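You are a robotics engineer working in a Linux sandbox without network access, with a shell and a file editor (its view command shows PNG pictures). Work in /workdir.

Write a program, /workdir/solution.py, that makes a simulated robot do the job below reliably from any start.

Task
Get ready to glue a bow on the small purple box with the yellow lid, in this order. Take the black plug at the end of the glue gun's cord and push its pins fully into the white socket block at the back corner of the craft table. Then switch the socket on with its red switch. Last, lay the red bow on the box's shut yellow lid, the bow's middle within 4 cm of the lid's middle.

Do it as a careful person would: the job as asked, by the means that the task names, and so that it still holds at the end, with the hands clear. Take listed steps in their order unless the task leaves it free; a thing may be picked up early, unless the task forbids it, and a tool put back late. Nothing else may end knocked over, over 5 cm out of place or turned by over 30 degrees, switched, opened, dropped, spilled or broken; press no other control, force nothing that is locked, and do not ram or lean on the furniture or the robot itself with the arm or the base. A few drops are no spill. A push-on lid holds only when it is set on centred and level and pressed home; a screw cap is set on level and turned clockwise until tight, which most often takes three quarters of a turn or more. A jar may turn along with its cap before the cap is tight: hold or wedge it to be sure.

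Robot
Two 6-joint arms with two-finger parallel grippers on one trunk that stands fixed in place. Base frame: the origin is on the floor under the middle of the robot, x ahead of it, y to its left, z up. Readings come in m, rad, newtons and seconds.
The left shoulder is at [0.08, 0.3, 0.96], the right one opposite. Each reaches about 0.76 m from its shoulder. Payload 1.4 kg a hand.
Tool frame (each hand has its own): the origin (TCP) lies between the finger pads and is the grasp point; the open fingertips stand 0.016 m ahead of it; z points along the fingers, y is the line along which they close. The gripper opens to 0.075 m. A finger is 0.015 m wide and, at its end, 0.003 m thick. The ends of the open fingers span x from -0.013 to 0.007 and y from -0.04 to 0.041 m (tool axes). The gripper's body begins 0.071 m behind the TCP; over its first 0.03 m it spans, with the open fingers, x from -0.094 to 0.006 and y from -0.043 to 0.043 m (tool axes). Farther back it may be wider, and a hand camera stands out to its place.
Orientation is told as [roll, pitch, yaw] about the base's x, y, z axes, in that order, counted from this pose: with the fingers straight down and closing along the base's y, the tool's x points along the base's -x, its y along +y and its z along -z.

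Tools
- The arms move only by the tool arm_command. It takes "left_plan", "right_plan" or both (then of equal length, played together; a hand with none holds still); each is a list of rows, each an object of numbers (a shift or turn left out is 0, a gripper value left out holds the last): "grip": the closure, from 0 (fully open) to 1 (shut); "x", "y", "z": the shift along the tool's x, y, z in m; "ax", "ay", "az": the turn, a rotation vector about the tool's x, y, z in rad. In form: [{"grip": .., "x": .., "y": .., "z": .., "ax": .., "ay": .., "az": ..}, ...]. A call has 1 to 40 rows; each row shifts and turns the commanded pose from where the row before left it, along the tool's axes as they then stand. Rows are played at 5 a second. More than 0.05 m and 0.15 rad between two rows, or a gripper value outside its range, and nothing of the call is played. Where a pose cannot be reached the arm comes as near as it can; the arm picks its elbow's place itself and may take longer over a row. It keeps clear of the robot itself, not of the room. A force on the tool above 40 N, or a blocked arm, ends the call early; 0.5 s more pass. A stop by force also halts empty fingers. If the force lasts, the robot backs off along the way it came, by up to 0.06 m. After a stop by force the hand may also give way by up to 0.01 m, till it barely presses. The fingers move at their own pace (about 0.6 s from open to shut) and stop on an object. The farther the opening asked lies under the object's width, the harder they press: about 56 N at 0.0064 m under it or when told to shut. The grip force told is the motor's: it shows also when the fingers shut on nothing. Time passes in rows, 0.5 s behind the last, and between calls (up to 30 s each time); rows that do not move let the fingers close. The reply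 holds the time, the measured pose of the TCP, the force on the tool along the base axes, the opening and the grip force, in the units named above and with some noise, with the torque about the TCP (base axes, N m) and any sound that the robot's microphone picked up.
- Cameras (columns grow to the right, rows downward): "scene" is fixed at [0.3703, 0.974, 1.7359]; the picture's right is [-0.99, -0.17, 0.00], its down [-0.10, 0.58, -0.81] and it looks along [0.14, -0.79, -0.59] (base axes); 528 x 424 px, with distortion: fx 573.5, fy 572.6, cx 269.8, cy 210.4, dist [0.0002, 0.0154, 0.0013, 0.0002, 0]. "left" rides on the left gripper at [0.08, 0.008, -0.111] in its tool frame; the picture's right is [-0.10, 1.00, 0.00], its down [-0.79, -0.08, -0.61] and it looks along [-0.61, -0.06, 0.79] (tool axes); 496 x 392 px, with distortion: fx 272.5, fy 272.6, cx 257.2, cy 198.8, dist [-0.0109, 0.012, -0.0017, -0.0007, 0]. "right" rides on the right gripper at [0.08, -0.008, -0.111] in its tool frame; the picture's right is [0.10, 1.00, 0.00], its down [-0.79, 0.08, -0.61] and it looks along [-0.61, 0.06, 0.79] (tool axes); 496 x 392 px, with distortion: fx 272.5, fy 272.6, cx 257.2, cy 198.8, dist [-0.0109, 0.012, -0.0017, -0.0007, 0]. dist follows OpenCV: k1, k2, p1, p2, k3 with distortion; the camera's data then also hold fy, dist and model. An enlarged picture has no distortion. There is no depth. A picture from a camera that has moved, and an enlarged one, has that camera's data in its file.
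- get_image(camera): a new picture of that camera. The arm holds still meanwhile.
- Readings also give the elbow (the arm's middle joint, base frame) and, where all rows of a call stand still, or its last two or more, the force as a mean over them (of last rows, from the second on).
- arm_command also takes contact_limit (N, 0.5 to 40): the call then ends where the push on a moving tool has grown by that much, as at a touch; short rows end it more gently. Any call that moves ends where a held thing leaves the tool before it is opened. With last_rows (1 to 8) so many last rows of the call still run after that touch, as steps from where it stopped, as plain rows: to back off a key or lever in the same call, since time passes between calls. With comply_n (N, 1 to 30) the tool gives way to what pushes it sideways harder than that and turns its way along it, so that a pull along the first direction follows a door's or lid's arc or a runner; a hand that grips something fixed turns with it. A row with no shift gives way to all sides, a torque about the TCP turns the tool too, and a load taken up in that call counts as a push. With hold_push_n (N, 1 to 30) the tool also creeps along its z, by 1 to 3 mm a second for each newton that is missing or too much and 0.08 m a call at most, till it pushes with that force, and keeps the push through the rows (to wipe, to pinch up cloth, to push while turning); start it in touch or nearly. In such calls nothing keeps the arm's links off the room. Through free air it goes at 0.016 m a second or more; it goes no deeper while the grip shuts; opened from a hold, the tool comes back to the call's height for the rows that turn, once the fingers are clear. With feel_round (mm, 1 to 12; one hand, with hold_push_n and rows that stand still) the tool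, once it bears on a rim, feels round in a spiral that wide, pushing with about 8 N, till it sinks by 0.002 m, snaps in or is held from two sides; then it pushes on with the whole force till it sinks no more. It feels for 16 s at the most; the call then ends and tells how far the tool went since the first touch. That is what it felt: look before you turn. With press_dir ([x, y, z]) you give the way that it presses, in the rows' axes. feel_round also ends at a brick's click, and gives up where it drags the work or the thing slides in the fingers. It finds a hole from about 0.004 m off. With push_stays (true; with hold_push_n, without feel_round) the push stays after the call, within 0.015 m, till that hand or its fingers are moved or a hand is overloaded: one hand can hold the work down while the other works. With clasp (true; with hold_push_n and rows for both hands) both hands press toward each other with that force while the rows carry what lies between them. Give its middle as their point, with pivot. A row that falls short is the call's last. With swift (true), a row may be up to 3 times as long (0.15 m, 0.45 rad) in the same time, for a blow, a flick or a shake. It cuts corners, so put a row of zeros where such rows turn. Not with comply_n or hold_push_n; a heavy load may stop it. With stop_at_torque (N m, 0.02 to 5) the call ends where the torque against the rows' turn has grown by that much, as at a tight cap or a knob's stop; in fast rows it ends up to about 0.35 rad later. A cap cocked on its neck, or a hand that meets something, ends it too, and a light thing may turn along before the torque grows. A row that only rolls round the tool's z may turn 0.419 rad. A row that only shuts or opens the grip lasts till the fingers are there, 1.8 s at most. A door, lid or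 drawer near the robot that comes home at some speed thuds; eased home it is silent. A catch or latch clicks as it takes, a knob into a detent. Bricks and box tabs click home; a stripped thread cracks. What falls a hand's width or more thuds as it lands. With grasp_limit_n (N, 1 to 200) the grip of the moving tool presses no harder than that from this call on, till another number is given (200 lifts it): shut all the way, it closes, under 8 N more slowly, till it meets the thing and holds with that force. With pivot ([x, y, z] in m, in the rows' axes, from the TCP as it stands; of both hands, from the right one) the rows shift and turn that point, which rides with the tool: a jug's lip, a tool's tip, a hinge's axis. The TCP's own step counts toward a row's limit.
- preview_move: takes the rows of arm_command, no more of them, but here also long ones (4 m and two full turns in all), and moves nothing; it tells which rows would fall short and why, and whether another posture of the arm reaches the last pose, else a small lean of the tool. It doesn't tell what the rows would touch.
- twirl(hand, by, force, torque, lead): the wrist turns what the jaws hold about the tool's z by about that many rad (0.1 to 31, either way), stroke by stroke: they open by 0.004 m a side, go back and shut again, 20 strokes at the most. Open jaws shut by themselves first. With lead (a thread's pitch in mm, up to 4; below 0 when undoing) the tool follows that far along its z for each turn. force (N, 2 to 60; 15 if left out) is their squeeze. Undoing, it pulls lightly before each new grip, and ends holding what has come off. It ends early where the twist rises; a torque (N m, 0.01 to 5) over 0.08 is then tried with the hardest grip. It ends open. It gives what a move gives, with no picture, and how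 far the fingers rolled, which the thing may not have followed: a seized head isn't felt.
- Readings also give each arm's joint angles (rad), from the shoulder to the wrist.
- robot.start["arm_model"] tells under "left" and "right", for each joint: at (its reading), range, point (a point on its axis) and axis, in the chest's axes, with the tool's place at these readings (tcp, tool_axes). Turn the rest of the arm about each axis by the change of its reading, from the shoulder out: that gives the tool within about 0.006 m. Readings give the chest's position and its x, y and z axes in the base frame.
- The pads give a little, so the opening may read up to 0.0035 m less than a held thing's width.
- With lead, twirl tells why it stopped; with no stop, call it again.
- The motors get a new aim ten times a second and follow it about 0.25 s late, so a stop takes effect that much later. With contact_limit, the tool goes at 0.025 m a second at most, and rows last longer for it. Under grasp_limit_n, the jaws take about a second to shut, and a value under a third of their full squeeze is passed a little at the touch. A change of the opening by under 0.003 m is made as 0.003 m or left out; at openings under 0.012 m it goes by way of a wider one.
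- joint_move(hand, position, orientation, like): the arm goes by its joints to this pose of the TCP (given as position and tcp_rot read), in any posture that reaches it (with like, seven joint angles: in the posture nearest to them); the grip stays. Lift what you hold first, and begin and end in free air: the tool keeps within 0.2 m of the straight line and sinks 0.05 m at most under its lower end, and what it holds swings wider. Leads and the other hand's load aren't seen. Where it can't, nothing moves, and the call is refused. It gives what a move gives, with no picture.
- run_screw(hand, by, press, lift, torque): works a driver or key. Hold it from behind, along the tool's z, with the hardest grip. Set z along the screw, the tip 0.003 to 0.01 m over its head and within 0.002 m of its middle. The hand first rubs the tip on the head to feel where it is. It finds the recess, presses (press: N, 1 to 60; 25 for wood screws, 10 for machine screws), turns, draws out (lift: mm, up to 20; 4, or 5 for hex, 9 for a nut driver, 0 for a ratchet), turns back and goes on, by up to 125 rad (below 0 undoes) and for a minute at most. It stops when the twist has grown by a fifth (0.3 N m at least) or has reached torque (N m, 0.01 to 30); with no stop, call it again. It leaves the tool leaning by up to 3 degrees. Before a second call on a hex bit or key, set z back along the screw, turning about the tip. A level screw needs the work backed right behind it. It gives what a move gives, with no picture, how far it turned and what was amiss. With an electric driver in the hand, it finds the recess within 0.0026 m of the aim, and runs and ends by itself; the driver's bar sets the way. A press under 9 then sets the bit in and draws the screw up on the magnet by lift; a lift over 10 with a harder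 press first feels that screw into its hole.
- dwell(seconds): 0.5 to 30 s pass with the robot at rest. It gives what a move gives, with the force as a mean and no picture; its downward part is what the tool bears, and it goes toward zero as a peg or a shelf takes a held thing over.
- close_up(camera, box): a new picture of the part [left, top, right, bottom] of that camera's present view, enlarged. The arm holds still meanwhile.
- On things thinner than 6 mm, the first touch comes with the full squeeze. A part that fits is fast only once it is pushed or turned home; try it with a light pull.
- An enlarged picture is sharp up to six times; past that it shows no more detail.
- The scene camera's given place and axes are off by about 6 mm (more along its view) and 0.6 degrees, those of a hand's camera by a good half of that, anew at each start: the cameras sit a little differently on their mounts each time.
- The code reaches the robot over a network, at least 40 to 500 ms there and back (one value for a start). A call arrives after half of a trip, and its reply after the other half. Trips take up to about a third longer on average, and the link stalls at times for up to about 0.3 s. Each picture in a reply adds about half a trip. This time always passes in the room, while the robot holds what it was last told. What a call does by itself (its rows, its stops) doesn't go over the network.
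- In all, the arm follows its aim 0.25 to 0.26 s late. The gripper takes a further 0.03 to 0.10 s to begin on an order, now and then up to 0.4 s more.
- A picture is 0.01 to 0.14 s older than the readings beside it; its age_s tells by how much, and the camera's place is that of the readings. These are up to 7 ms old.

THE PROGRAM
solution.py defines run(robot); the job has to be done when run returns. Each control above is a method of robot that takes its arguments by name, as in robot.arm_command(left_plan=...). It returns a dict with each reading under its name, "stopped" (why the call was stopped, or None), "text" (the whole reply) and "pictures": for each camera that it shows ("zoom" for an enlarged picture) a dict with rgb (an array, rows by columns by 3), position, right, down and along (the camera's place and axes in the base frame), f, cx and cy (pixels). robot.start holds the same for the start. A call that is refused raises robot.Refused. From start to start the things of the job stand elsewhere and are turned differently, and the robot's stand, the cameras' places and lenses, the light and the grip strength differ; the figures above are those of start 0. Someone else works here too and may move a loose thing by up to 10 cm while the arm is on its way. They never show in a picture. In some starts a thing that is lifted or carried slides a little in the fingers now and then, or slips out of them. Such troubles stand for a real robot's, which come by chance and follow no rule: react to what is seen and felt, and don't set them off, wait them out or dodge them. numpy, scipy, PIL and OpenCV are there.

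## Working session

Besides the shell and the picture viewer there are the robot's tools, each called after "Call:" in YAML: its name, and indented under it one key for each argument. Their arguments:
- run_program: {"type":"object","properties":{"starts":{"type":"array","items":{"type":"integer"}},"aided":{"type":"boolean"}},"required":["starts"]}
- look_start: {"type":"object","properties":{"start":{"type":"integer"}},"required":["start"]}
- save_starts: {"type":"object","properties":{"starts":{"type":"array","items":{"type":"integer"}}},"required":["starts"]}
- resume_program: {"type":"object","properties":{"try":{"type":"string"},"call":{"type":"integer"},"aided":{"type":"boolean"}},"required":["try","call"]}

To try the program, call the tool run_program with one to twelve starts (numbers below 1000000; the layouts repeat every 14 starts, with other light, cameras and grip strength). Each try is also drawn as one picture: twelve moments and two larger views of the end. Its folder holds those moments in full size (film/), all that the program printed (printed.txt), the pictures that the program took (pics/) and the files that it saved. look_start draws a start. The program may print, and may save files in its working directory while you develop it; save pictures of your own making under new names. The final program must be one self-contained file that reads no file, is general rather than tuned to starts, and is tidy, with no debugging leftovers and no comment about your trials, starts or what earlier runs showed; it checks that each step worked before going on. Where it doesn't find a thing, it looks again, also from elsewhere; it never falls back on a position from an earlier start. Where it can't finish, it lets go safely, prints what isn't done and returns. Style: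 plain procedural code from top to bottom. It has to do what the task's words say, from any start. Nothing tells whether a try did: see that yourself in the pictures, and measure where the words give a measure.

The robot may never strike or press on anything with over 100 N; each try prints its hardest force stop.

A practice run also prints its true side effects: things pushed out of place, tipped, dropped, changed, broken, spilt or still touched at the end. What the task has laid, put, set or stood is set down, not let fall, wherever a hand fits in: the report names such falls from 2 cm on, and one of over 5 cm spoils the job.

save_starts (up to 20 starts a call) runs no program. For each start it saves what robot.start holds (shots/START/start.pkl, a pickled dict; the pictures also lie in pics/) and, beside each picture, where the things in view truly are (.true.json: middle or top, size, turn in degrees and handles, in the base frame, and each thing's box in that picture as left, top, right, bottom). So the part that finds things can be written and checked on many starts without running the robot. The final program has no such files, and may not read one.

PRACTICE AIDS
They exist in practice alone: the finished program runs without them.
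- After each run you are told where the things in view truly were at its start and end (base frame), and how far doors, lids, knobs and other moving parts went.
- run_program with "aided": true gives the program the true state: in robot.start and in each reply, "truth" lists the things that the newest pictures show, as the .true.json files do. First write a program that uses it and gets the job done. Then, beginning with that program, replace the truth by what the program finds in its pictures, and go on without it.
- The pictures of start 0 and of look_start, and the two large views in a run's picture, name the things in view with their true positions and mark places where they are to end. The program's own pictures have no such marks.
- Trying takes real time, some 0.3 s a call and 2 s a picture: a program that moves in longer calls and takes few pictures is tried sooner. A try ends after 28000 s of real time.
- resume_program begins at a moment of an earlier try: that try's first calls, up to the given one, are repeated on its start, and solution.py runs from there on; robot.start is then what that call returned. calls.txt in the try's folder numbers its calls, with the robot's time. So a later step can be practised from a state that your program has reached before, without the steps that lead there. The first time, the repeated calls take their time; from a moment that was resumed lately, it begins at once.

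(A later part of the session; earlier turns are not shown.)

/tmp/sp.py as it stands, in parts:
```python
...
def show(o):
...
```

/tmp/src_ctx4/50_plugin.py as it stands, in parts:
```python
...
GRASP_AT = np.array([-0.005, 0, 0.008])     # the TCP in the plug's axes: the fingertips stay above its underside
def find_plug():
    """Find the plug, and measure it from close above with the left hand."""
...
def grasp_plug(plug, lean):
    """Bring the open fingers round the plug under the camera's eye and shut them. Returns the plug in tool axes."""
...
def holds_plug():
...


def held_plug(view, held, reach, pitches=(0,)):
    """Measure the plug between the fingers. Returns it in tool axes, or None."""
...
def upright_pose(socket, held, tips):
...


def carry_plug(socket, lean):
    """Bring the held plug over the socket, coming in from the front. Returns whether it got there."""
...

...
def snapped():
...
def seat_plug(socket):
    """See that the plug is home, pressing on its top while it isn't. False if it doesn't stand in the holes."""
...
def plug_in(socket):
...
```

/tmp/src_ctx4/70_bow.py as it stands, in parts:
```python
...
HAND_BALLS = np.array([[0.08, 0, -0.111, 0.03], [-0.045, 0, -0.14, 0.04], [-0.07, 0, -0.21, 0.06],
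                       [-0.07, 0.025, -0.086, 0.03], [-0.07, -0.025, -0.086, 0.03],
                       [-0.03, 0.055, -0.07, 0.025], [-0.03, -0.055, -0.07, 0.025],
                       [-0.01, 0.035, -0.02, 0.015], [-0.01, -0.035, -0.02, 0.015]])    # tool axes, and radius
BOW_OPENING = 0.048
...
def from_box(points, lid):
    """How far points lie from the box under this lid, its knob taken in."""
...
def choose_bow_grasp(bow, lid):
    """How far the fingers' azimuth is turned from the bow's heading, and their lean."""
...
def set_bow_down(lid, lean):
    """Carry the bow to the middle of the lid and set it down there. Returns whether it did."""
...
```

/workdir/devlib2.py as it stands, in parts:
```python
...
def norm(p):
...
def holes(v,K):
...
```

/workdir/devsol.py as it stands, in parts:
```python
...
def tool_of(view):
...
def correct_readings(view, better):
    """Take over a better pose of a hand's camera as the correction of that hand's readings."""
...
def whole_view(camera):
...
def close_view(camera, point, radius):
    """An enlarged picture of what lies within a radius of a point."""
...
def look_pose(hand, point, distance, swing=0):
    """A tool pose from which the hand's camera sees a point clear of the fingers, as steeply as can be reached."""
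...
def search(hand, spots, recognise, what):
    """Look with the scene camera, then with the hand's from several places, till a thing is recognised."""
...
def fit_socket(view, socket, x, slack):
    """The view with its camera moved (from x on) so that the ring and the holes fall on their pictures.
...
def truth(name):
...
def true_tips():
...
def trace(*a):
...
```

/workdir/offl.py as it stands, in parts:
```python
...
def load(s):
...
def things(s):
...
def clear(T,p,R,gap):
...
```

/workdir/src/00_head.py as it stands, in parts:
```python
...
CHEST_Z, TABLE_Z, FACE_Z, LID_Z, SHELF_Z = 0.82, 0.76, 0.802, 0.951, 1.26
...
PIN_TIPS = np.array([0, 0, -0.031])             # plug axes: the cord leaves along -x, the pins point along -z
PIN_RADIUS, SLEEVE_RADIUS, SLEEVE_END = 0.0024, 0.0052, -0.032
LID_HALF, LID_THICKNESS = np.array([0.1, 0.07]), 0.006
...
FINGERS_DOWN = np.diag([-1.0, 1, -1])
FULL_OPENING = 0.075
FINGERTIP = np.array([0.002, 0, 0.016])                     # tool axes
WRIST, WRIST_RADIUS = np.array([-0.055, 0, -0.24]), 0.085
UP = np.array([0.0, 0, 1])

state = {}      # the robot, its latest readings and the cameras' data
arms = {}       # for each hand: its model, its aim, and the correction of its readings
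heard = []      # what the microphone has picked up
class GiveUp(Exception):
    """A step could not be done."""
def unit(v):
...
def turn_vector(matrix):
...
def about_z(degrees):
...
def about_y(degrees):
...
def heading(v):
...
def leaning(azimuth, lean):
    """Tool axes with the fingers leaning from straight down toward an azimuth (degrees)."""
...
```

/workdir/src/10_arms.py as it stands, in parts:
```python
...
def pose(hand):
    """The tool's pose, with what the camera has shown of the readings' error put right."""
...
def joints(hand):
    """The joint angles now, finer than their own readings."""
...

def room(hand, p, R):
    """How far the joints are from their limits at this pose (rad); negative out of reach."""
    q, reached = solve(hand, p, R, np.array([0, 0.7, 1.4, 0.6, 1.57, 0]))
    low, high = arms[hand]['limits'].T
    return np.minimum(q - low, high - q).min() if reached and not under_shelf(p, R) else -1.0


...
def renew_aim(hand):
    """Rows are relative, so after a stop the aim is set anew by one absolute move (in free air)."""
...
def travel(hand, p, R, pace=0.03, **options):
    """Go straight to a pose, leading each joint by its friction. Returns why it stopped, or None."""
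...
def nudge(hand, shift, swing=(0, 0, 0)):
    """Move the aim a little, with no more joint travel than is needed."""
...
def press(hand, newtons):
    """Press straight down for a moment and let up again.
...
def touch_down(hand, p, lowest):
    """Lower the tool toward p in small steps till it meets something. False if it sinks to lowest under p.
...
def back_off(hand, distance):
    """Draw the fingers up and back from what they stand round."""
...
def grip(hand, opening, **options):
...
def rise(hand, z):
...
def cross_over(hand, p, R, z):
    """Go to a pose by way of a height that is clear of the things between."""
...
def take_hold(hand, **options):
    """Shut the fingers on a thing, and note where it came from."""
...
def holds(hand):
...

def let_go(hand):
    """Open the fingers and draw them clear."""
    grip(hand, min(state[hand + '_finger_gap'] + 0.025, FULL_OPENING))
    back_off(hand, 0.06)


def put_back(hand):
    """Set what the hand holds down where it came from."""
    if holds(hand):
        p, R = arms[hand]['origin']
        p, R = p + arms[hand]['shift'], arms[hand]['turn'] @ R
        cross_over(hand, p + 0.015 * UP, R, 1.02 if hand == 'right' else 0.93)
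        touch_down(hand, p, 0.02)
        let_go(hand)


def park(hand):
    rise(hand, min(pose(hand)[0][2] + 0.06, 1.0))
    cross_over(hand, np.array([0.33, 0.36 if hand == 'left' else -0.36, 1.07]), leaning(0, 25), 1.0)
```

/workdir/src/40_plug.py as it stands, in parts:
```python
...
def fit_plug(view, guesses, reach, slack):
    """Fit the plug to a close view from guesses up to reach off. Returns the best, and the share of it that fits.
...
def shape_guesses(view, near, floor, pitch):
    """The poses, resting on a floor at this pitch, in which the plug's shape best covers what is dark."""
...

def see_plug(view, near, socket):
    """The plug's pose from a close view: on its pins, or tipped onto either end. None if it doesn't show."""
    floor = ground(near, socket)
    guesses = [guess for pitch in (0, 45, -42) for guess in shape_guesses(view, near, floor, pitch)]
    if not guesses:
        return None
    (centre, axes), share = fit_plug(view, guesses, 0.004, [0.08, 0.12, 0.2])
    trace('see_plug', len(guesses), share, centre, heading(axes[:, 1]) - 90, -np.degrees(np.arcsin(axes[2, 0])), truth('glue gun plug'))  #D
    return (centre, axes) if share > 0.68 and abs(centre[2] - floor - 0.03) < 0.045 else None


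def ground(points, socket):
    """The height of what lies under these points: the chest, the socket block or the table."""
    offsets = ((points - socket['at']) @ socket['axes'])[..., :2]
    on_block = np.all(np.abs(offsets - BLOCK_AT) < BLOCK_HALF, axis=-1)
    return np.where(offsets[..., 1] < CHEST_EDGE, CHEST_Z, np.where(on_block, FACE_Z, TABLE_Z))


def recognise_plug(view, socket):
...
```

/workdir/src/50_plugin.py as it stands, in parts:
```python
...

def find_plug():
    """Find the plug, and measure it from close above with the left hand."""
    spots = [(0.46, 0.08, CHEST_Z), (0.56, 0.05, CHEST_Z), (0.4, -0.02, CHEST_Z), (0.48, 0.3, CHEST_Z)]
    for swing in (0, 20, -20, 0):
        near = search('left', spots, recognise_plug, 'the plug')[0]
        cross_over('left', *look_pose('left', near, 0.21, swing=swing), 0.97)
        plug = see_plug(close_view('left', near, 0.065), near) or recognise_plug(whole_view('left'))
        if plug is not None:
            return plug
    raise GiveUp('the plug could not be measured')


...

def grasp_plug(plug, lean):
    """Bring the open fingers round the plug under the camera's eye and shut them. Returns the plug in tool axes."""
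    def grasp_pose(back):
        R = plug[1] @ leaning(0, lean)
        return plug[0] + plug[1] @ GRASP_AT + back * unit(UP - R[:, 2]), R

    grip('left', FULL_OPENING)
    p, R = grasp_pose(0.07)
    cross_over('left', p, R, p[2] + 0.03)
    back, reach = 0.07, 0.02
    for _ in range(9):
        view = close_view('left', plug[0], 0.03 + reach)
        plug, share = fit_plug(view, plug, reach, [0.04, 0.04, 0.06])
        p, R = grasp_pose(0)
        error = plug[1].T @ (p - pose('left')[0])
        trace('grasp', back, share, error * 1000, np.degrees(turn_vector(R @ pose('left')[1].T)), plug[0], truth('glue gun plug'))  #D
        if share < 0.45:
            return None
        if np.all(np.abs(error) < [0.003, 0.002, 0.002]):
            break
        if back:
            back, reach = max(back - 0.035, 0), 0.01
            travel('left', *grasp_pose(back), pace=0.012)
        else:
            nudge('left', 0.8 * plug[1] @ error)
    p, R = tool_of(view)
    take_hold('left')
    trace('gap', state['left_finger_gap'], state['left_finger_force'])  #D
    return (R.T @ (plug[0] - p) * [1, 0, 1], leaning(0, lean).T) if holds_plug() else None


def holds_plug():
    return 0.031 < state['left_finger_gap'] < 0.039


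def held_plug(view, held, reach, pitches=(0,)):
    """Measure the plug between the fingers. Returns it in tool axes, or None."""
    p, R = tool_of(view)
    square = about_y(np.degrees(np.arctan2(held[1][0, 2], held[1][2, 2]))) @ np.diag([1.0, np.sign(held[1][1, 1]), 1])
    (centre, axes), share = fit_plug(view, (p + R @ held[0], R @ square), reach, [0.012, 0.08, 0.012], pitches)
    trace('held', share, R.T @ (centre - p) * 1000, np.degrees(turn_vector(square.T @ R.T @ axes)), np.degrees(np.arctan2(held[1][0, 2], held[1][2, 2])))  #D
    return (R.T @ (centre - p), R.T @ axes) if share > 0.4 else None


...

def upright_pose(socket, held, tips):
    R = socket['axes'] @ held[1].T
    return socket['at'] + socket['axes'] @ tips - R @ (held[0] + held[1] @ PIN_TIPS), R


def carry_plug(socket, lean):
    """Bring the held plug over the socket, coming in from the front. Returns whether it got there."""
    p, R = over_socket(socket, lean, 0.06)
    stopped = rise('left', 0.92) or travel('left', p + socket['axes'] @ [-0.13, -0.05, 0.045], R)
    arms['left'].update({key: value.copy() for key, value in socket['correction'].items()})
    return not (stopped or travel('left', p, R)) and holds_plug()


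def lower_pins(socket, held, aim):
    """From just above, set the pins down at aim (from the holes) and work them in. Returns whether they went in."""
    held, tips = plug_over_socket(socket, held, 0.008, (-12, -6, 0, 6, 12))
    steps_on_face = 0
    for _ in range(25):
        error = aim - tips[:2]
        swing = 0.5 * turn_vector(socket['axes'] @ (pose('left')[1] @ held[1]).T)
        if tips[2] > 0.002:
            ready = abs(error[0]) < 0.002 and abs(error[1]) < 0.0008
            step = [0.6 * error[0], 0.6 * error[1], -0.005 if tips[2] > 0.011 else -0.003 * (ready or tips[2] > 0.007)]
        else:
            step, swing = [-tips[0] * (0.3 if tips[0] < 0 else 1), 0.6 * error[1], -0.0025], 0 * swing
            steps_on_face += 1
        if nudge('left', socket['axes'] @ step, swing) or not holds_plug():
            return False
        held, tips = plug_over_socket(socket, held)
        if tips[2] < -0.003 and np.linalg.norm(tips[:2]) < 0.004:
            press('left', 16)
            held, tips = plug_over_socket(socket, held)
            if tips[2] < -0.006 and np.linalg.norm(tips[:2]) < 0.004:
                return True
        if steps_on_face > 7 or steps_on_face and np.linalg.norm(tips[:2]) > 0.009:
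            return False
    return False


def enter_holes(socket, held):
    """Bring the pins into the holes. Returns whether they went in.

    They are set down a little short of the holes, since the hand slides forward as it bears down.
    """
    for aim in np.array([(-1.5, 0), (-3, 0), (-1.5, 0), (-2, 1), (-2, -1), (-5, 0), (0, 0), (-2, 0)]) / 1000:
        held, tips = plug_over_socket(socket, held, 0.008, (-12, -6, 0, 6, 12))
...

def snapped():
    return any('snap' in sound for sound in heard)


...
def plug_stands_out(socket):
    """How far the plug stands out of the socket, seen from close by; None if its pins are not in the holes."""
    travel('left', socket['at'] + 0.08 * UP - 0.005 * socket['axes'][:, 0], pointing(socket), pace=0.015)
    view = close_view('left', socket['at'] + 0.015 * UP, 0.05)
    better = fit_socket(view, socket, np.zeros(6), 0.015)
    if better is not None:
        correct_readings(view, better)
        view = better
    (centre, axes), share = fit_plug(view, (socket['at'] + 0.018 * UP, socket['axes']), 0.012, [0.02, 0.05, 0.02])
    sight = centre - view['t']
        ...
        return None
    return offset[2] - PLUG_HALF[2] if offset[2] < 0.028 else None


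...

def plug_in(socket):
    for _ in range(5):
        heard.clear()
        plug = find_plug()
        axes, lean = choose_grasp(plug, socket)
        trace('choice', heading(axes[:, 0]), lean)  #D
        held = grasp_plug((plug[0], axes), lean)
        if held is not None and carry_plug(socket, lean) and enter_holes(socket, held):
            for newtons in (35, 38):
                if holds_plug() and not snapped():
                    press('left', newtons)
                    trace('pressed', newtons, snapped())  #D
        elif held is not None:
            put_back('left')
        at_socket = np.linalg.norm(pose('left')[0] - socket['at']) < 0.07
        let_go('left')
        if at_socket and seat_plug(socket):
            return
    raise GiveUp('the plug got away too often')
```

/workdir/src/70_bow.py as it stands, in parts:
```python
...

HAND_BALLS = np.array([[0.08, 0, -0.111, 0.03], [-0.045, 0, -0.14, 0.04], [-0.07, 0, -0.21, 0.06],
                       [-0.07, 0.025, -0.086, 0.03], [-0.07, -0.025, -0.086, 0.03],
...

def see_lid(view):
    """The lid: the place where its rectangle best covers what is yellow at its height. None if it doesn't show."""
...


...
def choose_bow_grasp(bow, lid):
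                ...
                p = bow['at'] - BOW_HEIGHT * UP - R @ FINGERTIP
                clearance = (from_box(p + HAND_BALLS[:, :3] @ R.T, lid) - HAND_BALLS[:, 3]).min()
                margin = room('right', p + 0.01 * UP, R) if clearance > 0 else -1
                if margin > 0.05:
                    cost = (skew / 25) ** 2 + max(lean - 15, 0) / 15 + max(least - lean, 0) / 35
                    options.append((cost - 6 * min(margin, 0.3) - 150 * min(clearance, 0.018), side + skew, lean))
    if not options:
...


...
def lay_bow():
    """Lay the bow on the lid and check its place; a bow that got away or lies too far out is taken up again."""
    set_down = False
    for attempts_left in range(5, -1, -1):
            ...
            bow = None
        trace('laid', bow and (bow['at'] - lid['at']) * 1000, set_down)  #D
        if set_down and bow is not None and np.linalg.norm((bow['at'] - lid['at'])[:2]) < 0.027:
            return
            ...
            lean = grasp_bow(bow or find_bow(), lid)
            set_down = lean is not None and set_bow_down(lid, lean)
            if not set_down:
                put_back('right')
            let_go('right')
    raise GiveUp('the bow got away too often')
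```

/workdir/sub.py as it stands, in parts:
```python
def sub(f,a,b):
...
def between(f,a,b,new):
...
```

```bash
cd /workdir && python3 - <<'EOF'
from sub import *
sub('00_head.py','0.0024, 0.0052, -0.032','0.0024, 0.0053, -0.032')
sub('00_head.py','''UP = np.array''','''BODY_BALLS = [(0.09, 0, -0.118, 0.025), (-0.045, 0, -0.14, 0.04), (-0.07, 0, -0.21, 0.06),  # places and radii
              *[(x, y, -0.093, 0.008) for x in (0, -0.044, -0.088) for y in (0.036, -0.036)]]
FINGER_BALLS = [(-0.003, 0, 0.008, 0.005), (-0.035, 0.006, -0.025, 0.008), (0, 0.006, -0.025, 0.008),
                *[(x, 0.019, -0.06, 0.008) for x in (0, -0.044, -0.088)]]                   # y from the pad
UP = np.array''')
sub('10_arms.py','''def room(hand''','''def hand_balls(p, R, opening):
    """The middles and radii of balls that make up a hand at this pose."""
    balls = np.array(BODY_BALLS + [(x, side * (y + opening / 2), z, radius)
                                   for x, y, z, radius in FINGER_BALLS for side in (1, -1)])
    return p + balls[:, :3] @ R.T, balls[:, 3]


def room(hand''')
between('10_arms.py','def let_go(','def park(','''def let_go(hand):
    """Open the fingers, if they are shut, and draw them clear."""
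    if state[hand + '_finger_gap'] < 0.042:
        grip(hand, state[hand + '_finger_gap'] + 0.025)
    back_off(hand, 0.06)


def set_down(hand, p, R):
    """Carry what the hand holds to a pose of the tool and lower it till it rests."""
    if holds(hand):
        cross_over(hand, p + 0.025 * UP, R, CARRYING_Z[hand])
    if holds(hand):
        touch_down(hand, p, 0.03)


def put_back(hand):
    """Set what the hand holds down where it came from, and let go."""
    if holds(hand):
        p, R = arms[hand]['origin']
        set_down(hand, p + arms[hand]['shift'], arms[hand]['turn'] @ R)
    let_go(hand)


''')
sub('00_head.py','FULL_OPENING = 0.075\n',"FULL_OPENING = 0.075\nCARRYING_Z = {'left': 0.915, 'right': 1.02}\n")
between('40_plug.py','def see_plug(','def ground(','''def see_plug(view, near, socket):
    """The plug's pose from a close view: on its pins, or tipped onto either end. None if it doesn't show."""
    floor = ground(near, socket)
    for pitches, least in (((0,), 0.82), ((0, 45, -42), 0.68)):
        guesses = [guess for pitch in pitches for guess in shape_guesses(view, near, floor, pitch)]
        if guesses:
            (centre, axes), share = fit_plug(view, guesses, 0.004, [0.08, 0.12, 0.2])
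            trace('see_plug', len(guesses), share, centre, heading(axes[:, 1]) - 180, -np.degrees(np.arcsin(axes[2, 0])), truth('glue gun plug'))  #D
            if share > least and abs(centre[2] - floor - 0.03) < 0.045:
                return centre, axes
    return None


''')
between('50_plugin.py','def find_plug(','def grasp_plug(','''def find_plug(socket, attempt):
    """Find the plug, and measure it from close above with the left hand."""
    def recognise(view):
        return recognise_plug(view, socket)

    spots = [socket['at'] + socket['axes'] @ [x, y, 0] for x, y in ((-0.18, -0.27), (-0.12, -0.05), (-0.1, -0.32),
                                                                    (-0.25, -0.38), (-0.26, -0.1))]
    for swing in np.roll([0, 20, -20, 10], -attempt):
        near = search('left', spots, recognise, 'the plug')[0]
        cross_over('left', *look_pose('left', near, 0.21, swing), 0.97)
        plug = see_plug(close_view('left', near, 0.065), near, socket) or recognise(whole_view('left'))
        if plug is not None:
            return plug
    raise GiveUp('the plug could not be measured')


def grasp_pose(plug, lean):
    """The tool's pose round a plug whose x points away from the hand."""
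    return plug[0] + plug[1] @ GRASP_AT, plug[1] @ leaning(0, lean)


def over_socket(socket, lean, height):
    """The tool's pose with the plug, held at this lean, upright at a height over the holes."""
    return grasp_pose((socket['at'] + height * UP - PIN_TIPS, socket['axes']), lean)


def margin(p, R, socket):
    """How far the left arm's joints are from their limits at this pose; negative if the hand would meet the ground."""
    balls, radii = hand_balls(p, R, FULL_OPENING)
    return room('left', p, R) if R[2, 2] < -0.5 and np.all(balls[:, 2] - radii > ground(balls, socket)) else -1.0


def turned(plug, degrees):
    return plug[0], plug[1] @ about_z(degrees)


def direct_grasp(plug, socket, least):
    """The best grasp that also serves at the socket: the side that the hand comes from (0 or 180), and its lean."""
    options = []
    for lean in range(36, 54, 3):
        at_socket = room('left', *over_socket(socket, lean, 0.03))
        for side, liking in ((0, 0.15), (180, 0)):
            at_plug = margin(*grasp_pose(turned(plug, side), lean), socket)
            if at_plug > least and at_socket > 0.3:
                options.append((min(at_plug, 0.4) + 2 * min(at_socket, 0.45) + liking - 0.02 * lean, side, lean))
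    return max(options)[1:] if options else None


def passing_grasp(plug, socket, home):
    """A grasp with which the plug can be set down at home, turned so as to have a direct grasp there.

    Returns the side, the lean and the tool's pose at home.
    """
    place = home + (plug[0][2] - ground(plug[0], socket)) * UP
    for least in (0.4, 0.2, 0.08):
        for yaw in sorted(range(-120, 121, 20), key=abs):
            ends, options = (plug, (place, about_z(yaw) @ plug[1])), []
            if direct_grasp(ends[1], socket, least) is not None:
                for side in (0, 180):
                    for lean in range(-30, 100, 10):
                        poses = [grasp_pose(turned(end, side), lean) for end in ends]
                        options.append((min(margin(*end, socket) for end in poses), side, lean, poses[1]))
            if options and max(options)[0] > least:
                return max(options)[1:]
    raise GiveUp('no grasp of the plug can be reached')


''')
between('50_plugin.py','def grasp_plug(','def holds_plug(','''def grasp_plug(plug, lean):
    """Bring the open fingers round the plug under the camera's eye and shut them. Returns the plug in tool axes."""
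    def short_of_plug(back):
        p, R = grasp_pose(plug, lean)
        return p + back * unit(UP - R[:, 2]), R

    grip('left', FULL_OPENING)
    p, R = short_of_plug(0.07)
    cross_over('left', p, R, max(p[2] + 0.03, CARRYING_Z['left']))
    back, reach = 0.07, 0.02
    for _ in range(9):
        view = close_view('left', plug[0], 0.03 + reach)
        plug, share = fit_plug(view, [plug], reach, [0.04, 0.04, 0.06])
        p, R = grasp_pose(plug, lean)
        error = p - pose('left')[0]
        trace('grasp', back, share, error * 1000, np.degrees(turn_vector(R @ pose('left')[1].T)), plug[0], truth('glue gun plug'))  #D
        if share < 0.45:
            return None
        if np.all(np.abs(error @ plug[1]) < [0.003, 0.002, 0.002]):
            break
        if back:
            back, reach = max(back - 0.035, 0), 0.01
            travel('left', *short_of_plug(back), pace=0.012)
        else:
            nudge('left', 0.8 * error)
    p, R = tool_of(view)
    take_hold('left')
    trace('gap', state['left_finger_gap'], state['left_finger_force'])  #D
    return (R.T @ (plug[0] - p) * [1, 0, 1], leaning(0, lean).T) if holds_plug() else None


''')
between('50_plugin.py','def held_plug(','def upright_pose(','''def held_plug(view, held, anew):
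    """Measure the plug between the fingers (with anew, wherever it may have slid). Returns it in tool axes, or None."""
    p, R = tool_of(view)
    square = about_y(np.degrees(np.arctan2(held[1][0, 2], held[1][2, 2]))) @ np.diag([1.0, np.sign(held[1][1, 1]), 1])
    guesses = [(p + R @ held[0], R @ square @ about_y(pitch)) for pitch in (range(-18, 19, 6) if anew else [0])]
    (centre, axes), share = fit_plug(view, guesses, 0.01 if anew else 0.003, [0.012, 0.08, 0.012])
    trace('held', share, R.T @ (centre - p) * 1000, np.degrees(turn_vector(square.T @ R.T @ axes)), np.degrees(np.arctan2(held[1][0, 2], held[1][2, 2])))  #D
    return (R.T @ (centre - p), R.T @ axes) if share > 0.55 else None


def plug_over_socket(socket, held, anew=False):
    """One look at the held plug and the socket.

    Returns the plug in tool axes and its pin tips from the holes, or twice None if it has slid out of sight.
    """
    p, R = pose('left')
    centre = p + R @ held[0]
    view = close_view('left', (centre + socket['at']) / 2, 0.028 + 0.4 * (centre[2] - FACE_Z))
    better = fit_socket(view, socket, np.zeros(6), 0.015)
    if better is not None:
        correct_readings(view, better)
        view = better
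    held = held_plug(view, held, anew) or (None if anew else held_plug(view, held, True))
    if held is None or not holds_plug():
        return None, None
    p, R = tool_of(view)
    tips = socket['axes'].T @ (p + R @ (held[0] + held[1] @ PIN_TIPS) - socket['at'])
    trace('tips', tips * 1000, np.degrees(turn_vector(R @ held[1] @ socket['axes'].T)), 'true', true_tips(), 'lag', (arms['left']['aim'] - joints('left')) * 1000)  #D
    return held, tips


''')
between('50_plugin.py','def carry_plug(','def snapped(','''def carry_plug(socket, lean):
    """Bring the held plug over the socket, coming in from the front. Returns whether it got there."""
    p, R = over_socket(socket, lean, 0.06)
    front = np.r_[(p + socket['axes'] @ [-0.11, -0.05, 0])[:2], CARRYING_Z['left']]
    stopped = rise('left', CARRYING_Z['left']) or travel('left', front, R)
    arms['left'].update({key: value.copy() for key, value in socket['correction'].items()})
    return not (stopped or travel('left', p, R)) and holds_plug()


def lower_pins(socket, held, aim):
    """From just above, set the pins down at aim (from the holes) and work them in. Returns whether they went in."""
    steps_on_face, pressed = 0, False
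    for _ in range(26):
        held, tips = plug_over_socket(socket, held)
        if held is None:
            return False
        off = np.linalg.norm(tips[:2])
        if tips[2] < -0.006 and off < 0.004 and pressed:
            return True
        if steps_on_face > 7 or steps_on_face and off > 0.009:
            return False
        pressed = tips[2] < -0.003 and off < 0.004 and not pressed
        if pressed:
            press('left', 16)
            continue
        error = aim - tips[:2]
        swing = 0.5 * turn_vector(socket['axes'] @ (pose('left')[1] @ held[1]).T)
        if tips[2] > 0.002:
            ready = abs(error[0]) < 0.002 and abs(error[1]) < 0.0008
            step = [0.6 * error[0], 0.6 * error[1], -0.005 if tips[2] > 0.011 else -0.003 * (ready or tips[2] > 0.007)]
        else:
            step, swing = [-tips[0] * (0.3 if tips[0] < 0 else 1), 0.6 * error[1], -0.0025], 0 * swing
            steps_on_face += 1
        if nudge('left', socket['axes'] @ step, swing):
            return False
    return False


def enter_holes(socket, held):
    """Bring the pins into the holes. Returns whether they went in.

    They are set down a little short of the holes, since the hand slides forward as it bears down.
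    """
    for aim in np.array([(-1.5, 0), (-3, 0), (-1.5, 0), (-2, 1), (-2, -1), (-5, 0), (0, 0), (-2, 0)]) / 1000:
        held, tips = plug_over_socket(socket, held, anew=True)
        if held is None:
            return False
        p, R = upright_pose(socket, held, np.r_[aim, 0.022])
        if margin(p - 0.03 * UP, R, socket) < 0.1 or np.linalg.norm(held[0]) > 0.02:
            return False
        if travel('left', p, R, pace=0.01):
            return False
        if lower_pins(socket, held, aim):
            return True
        p, R = pose('left')
        travel('left', p + 0.02 * UP, R, pace=0.01)
        renew_aim('left')
    return False


''')
sub('50_plugin.py',"fit_plug(view, (socket['at'] + 0.018 * UP, socket['axes']), 0.012, [0.02, 0.05, 0.02])",
 "fit_plug(view, guesses, 0.012, [0.02, 0.05, 0.02])")
sub('50_plugin.py',"    (centre, axes), share = fit_plug(view, guesses, 0.012","    guesses = [turned((socket['at'] + 0.018 * UP, socket['axes']), side) for side in (0, 180)]\n    (centre, axes), share = fit_plug(view, guesses, 0.012")
between('50_plugin.py','def plug_in(',None,'''def plug_in(socket):
    """Plug in. A plug that lies awkwardly, or has slid in the fingers, is set down and taken anew."""
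    home = None
    for attempt in range(8):
        heard.clear()
        plug = find_plug(socket, attempt)
        if home is None:
            home = np.r_[plug[0][:2], ground(plug[0], socket)]
        grasp = direct_grasp(plug, socket, 0.05)
        side, lean, goal = (*grasp, None) if grasp else passing_grasp(plug, socket, home)
        trace('choice', side, lean, goal and (goal[0], heading(goal[1][:, 1]) - 90))  #D
        held = grasp_plug(turned(plug, side), lean)
        if held is not None and goal is not None:
            set_down('left', *goal)
            let_go('left')
        elif held is not None and carry_plug(socket, lean) and enter_holes(socket, held):
            for newtons in (35, 38):
                if holds_plug() and not snapped():
                    press('left', newtons)
                    trace('pressed', newtons, snapped())  #D
            let_go('left')
            if seat_plug(socket):
                return
        else:
            put_back('left')
    raise GiveUp('the plug got away too often')


''')
between('70_bow.py','HAND_BALLS =','def see_lid','''BOW_OPENING = 0.046


''')
sub('70_bow.py',"                clearance = (from_box(p + HAND_BALLS[:, :3] @ R.T, lid) - HAND_BALLS[:, 3]).min()\n                margin = room('right', p + 0.01 * UP, R) if clearance > 0 else -1\n                if margin > 0.05:",
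"                balls, radii = hand_balls(p, R, BOW_OPENING)\n                clearance = (from_box(balls, lid) - radii).min()\n                spare = room('right', p + 0.01 * UP, R) if clearance > 0 else -1\n                if spare > 0.05:")
sub('70_bow.py',"6 * min(margin, 0.3)","6 * min(spare, 0.3)")
sub('70_bow.py',"""            set_down = lean is not None and set_bow_down(lid, lean)
            if not set_down:
                put_back('right')
            let_go('right')
""","""            laid = lean is not None and set_bow_down(lid, lean)
            if laid:
                let_go('right')
            else:
                put_back('right')
""")
s=open('/workdir/src/70_bow.py').read().replace("    set_down = False","    laid = False").replace("* 1000, set_down)","* 1000, laid)").replace("if set_down and bow","if laid and bow"); open('/workdir/src/70_bow.py','w').write(s)
EOF
python3 build.py; python3 - <<'EOF'
from offl import *
import time
np.set_printoptions(precision=3,suppress=True,linewidth=200)
D.VERBOSE=False
for s in range(14):
    load(s); T=things(s)
    sk=dict(at=np.r_[T['table socket']['centre'][:2],D.FACE_Z],axes=np.eye(3)); D.state['shelf_x']=sk['at'][0]-0.04
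    c=np.r_[T['glue gun plug']['centre'][:2],0.851]; A=D.about_z(T['glue gun plug']['yaw']+90)
    X=T['keepsake box lid']; lid=dict(at=np.r_[X['centre'][:2],D.LID_Z],heading=T['keepsake box']['yaw']); bow=dict(at=np.r_[T['bow']['centre'][:2],D.BOW_Z],heading=T['bow']['yaw'])
    try:
        skew,lean=D.choose_bow_grasp(bow,lid); R=D.leaning(bow['heading']+skew,lean); p=bow['at']-D.BOW_HEIGHT*D.UP-R@D.FINGERTIP
        b,r=D.hand_balls(p,R,D.BOW_OPENING); msg=(skew,lean,'az',round(D.heading(R[:,1])-90),'clear',round((D.from_box(b,lid)-r).min(),3),'room',round(D.room('right',p,R),2),'dist',round(D.from_box(bow['at'],lid),3),clear(T,p,R,0.046))
    except D.GiveUp as e: msg=e
    print(s,D.direct_grasp((c,A),sk,0.05),msg)
EOF
```

```text
1409 lines
0 (0, 42) (180, 15, 'az', -18, 'clear', np.float64(0.048), 'room', np.float64(0.69), 'dist', np.float64(0.108), (np.float64(0.033), 'box', 7))
1 (0, 42) (0, 20, 'az', -18, 'clear', np.float64(0.016), 'room', np.float64(0.72), 'dist', np.float64(0.068), (np.float64(0.0), 'box', 7))
2 (180, 36) (0, 15, 'az', -4, 'clear', np.float64(0.041), 'room', np.float64(0.76), 'dist', np.float64(0.095), (np.float64(0.013), 'box', 7))
3 (0, 36) (0, 15, 'az', -265, 'clear', np.float64(0.019), 'room', np.float64(0.61), 'dist', np.float64(0.126), (np.float64(0.014), 'ink', 5))
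4 (180, 45) (10, 35, 'az', -45, 'clear', np.float64(0.06), 'room', np.float64(0.37), 'dist', np.float64(0.118), (np.float64(0.038), 'timer', 5))
5 (0, 36) (0, 15, 'az', 48, 'clear', np.float64(0.037), 'room', np.float64(0.67), 'dist', np.float64(0.172), (np.float64(0.043), 'box', 0))
6 (0, 36) (180, 15, 'az', -59, 'clear', np.float64(0.04), 'room', np.float64(0.77), 'dist', np.float64(0.126), (np.float64(0.016), 'stamp', 0))
7 (180, 42) (0, 15, 'az', -45, 'clear', np.float64(0.055), 'room', np.float64(0.83), 'dist', np.float64(0.132), (np.float64(0.043), 'ink', 5))
8 (0, 42) (20, 45, 'az', -54, 'clear', np.float64(0.056), 'room', np.float64(0.28), 'dist', np.float64(0.106), (np.float64(0.022), 'timer', 5))
9 (180, 36) (0, 15, 'az', -8, 'clear', np.float64(0.114), 'room', np.float64(0.77), 'dist', np.float64(0.166), (np.float64(0.027), 'stamp', 0))
10 (0, 36) (0, 15, 'az', -10, 'clear', np.float64(0.074), 'room', np.float64(0.58), 'dist', np.float64(0.15), (np.float64(0.001), 'sponge', 5))
11 (180, 36) (0, 30, 'az', -78, 'clear', np.float64(0.016), 'room', np.float64(0.31), 'dist', np.float64(0.062), (np.float64(0.019), 'box', 9))
12 (0, 36) (180, 20, 'az', -78, 'clear', np.float64(0.02), 'room', np.float64(0.38), 'dist', np.float64(0.092), (np.float64(0.022), 'box', 9))
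13 (0, 36) (0, 15, 'az', -20, 'clear', np.float64(0.06), 'room', np.float64(0.73), 'dist', np.float64(0.137), (np.float64(0.04), 'sponge', 5))
```

```bash
cd /workdir && cat > /tmp/mv.py <<'EOF'
from offl import *
import glob
np.set_printoptions(precision=3,suppress=True,linewidth=200)
D.VERBOSE=False
for f in sorted(glob.glob('runs/*/probes.pkl')):
    try: P=pickle.load(open(f,'rb'))
    except Exception: continue
    s=int(f.split('start')[1].split('/')[0]); T=things(s%14); msg=''
    for name in ('bow','glue gun plug','keepsake box'):
        b0=np.array(T[name]['centre'])
        for p in P:
            t=p['truth'].get(name)
            if t and abs(t['centre'][2]-b0[2])<0.002 and np.linalg.norm(t['centre']-b0)>0.025:
                lid=dict(at=np.r_[T['keepsake box lid']['centre'][:2],D.LID_Z],heading=T['keepsake box']['yaw'])
                msg+=f" {name} #{p['n']} {b0[:2]} -> {t['centre'][:2]} d={np.linalg.norm(t['centre']-b0):.3f} yaw {T[name]['yaw']}->{t['yaw']} box dist {D.from_box(b0,lid):.3f}->{D.from_box(np.array(t['centre']),lid):.3f}"; break
    if msg: print(f[5:-11],msg)
EOF
python3 /tmp/mv.py
```

```text
010_start14  glue gun plug #35 [0.576 0.032] -> [0.676, 0.348] d=0.331 yaw -101.0->-91.0 box dist 0.395->0.722
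015_start10  glue gun plug #36 [0.523 0.078] -> [0.578, 0.4] d=0.327 yaw -108.0->-90.0 box dist 0.372->0.681
015_start2  glue gun plug #44 [0.391 0.03 ] -> [0.625, 0.352] d=0.398 yaw -28.0->90.0 box dist 0.375->0.683
015_start3  bow #106 [ 0.426 -0.208] -> [0.474, -0.273] d=0.081 yaw 95.0->97.0 box dist 0.126->0.105
015_start4  glue gun plug #44 [0.479 0.118] -> [0.678, 0.399] d=0.344 yaw 74.0->89.0 box dist 0.433->0.738
015_start5  glue gun plug #39 [0.445 0.138] -> [0.628, 0.349] d=0.279 yaw 163.0->-91.0 box dist 0.498->0.744
015_start7  bow #97 [ 0.426 -0.27 ] -> [0.404, -0.344] d=0.077 yaw -45.0->-48.0 box dist 0.132->0.133 glue gun plug #35 [0.535 0.14 ] -> [0.675, 0.398] d=0.294 yaw 154.0->91.0 box dist 0.477->0.720
016_start28  glue gun plug #40 [0.576 0.032] -> [0.673, 0.35] d=0.332 yaw -101.0->-90.0 box dist 0.395->0.724
016_start29  glue gun plug #39 [0.454 0.136] -> [0.676, 0.351] d=0.309 yaw -95.0->-90.0 box dist 0.449->0.657
016_start32  bow #144 [ 0.621 -0.223] -> [0.586, -0.266] d=0.055 yaw -55.0->-69.0 box dist 0.118->0.067 glue gun plug #44 [0.479 0.118] -> [0.681, 0.401] d=0.348 yaw 74.0->89.0 box dist 0.433->0.741
016_start33  glue gun plug #40 [0.445 0.138] -> [0.626, 0.35] d=0.279 yaw 163.0->-91.0 box dist 0.498->0.744
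016_start36  bow #104 [ 0.636 -0.24 ] -> [0.576, -0.246] d=0.060 yaw -74.0->-65.0 box dist 0.106->0.083 glue gun plug #43 [0.424 0.13 ] -> [0.677, 0.348] d=0.334 yaw -133.0->-91.0 box dist 0.442->0.685
016_start38  glue gun plug #36 [0.523 0.078] -> [0.576, 0.399] d=0.325 yaw -108.0->-95.0 box dist 0.372->0.680
016_start39  bow #131 [ 0.537 -0.234] -> [0.466, -0.253] d=0.073 yaw -78.0->-71.0 box dist 0.062->0.065
016_start40  glue gun plug #44 [0.49  0.012] -> [0.627, 0.349] d=0.364 yaw -162.0->-90.0 box dist 0.345->0.676
018_start56  glue gun plug #48 [0.576 0.032] -> [0.681, 0.351] d=0.336 yaw -101.0->-91.0 box dist 0.395->0.726
018_start57  glue gun plug #41 [0.454 0.136] -> [0.676, 0.35] d=0.308 yaw -95.0->-91.0 box dist 0.449->0.656
018_start58  glue gun plug #37 [0.391 0.03 ] -> [0.625, 0.35] d=0.396 yaw -28.0->90.0 box dist 0.375->0.681
```

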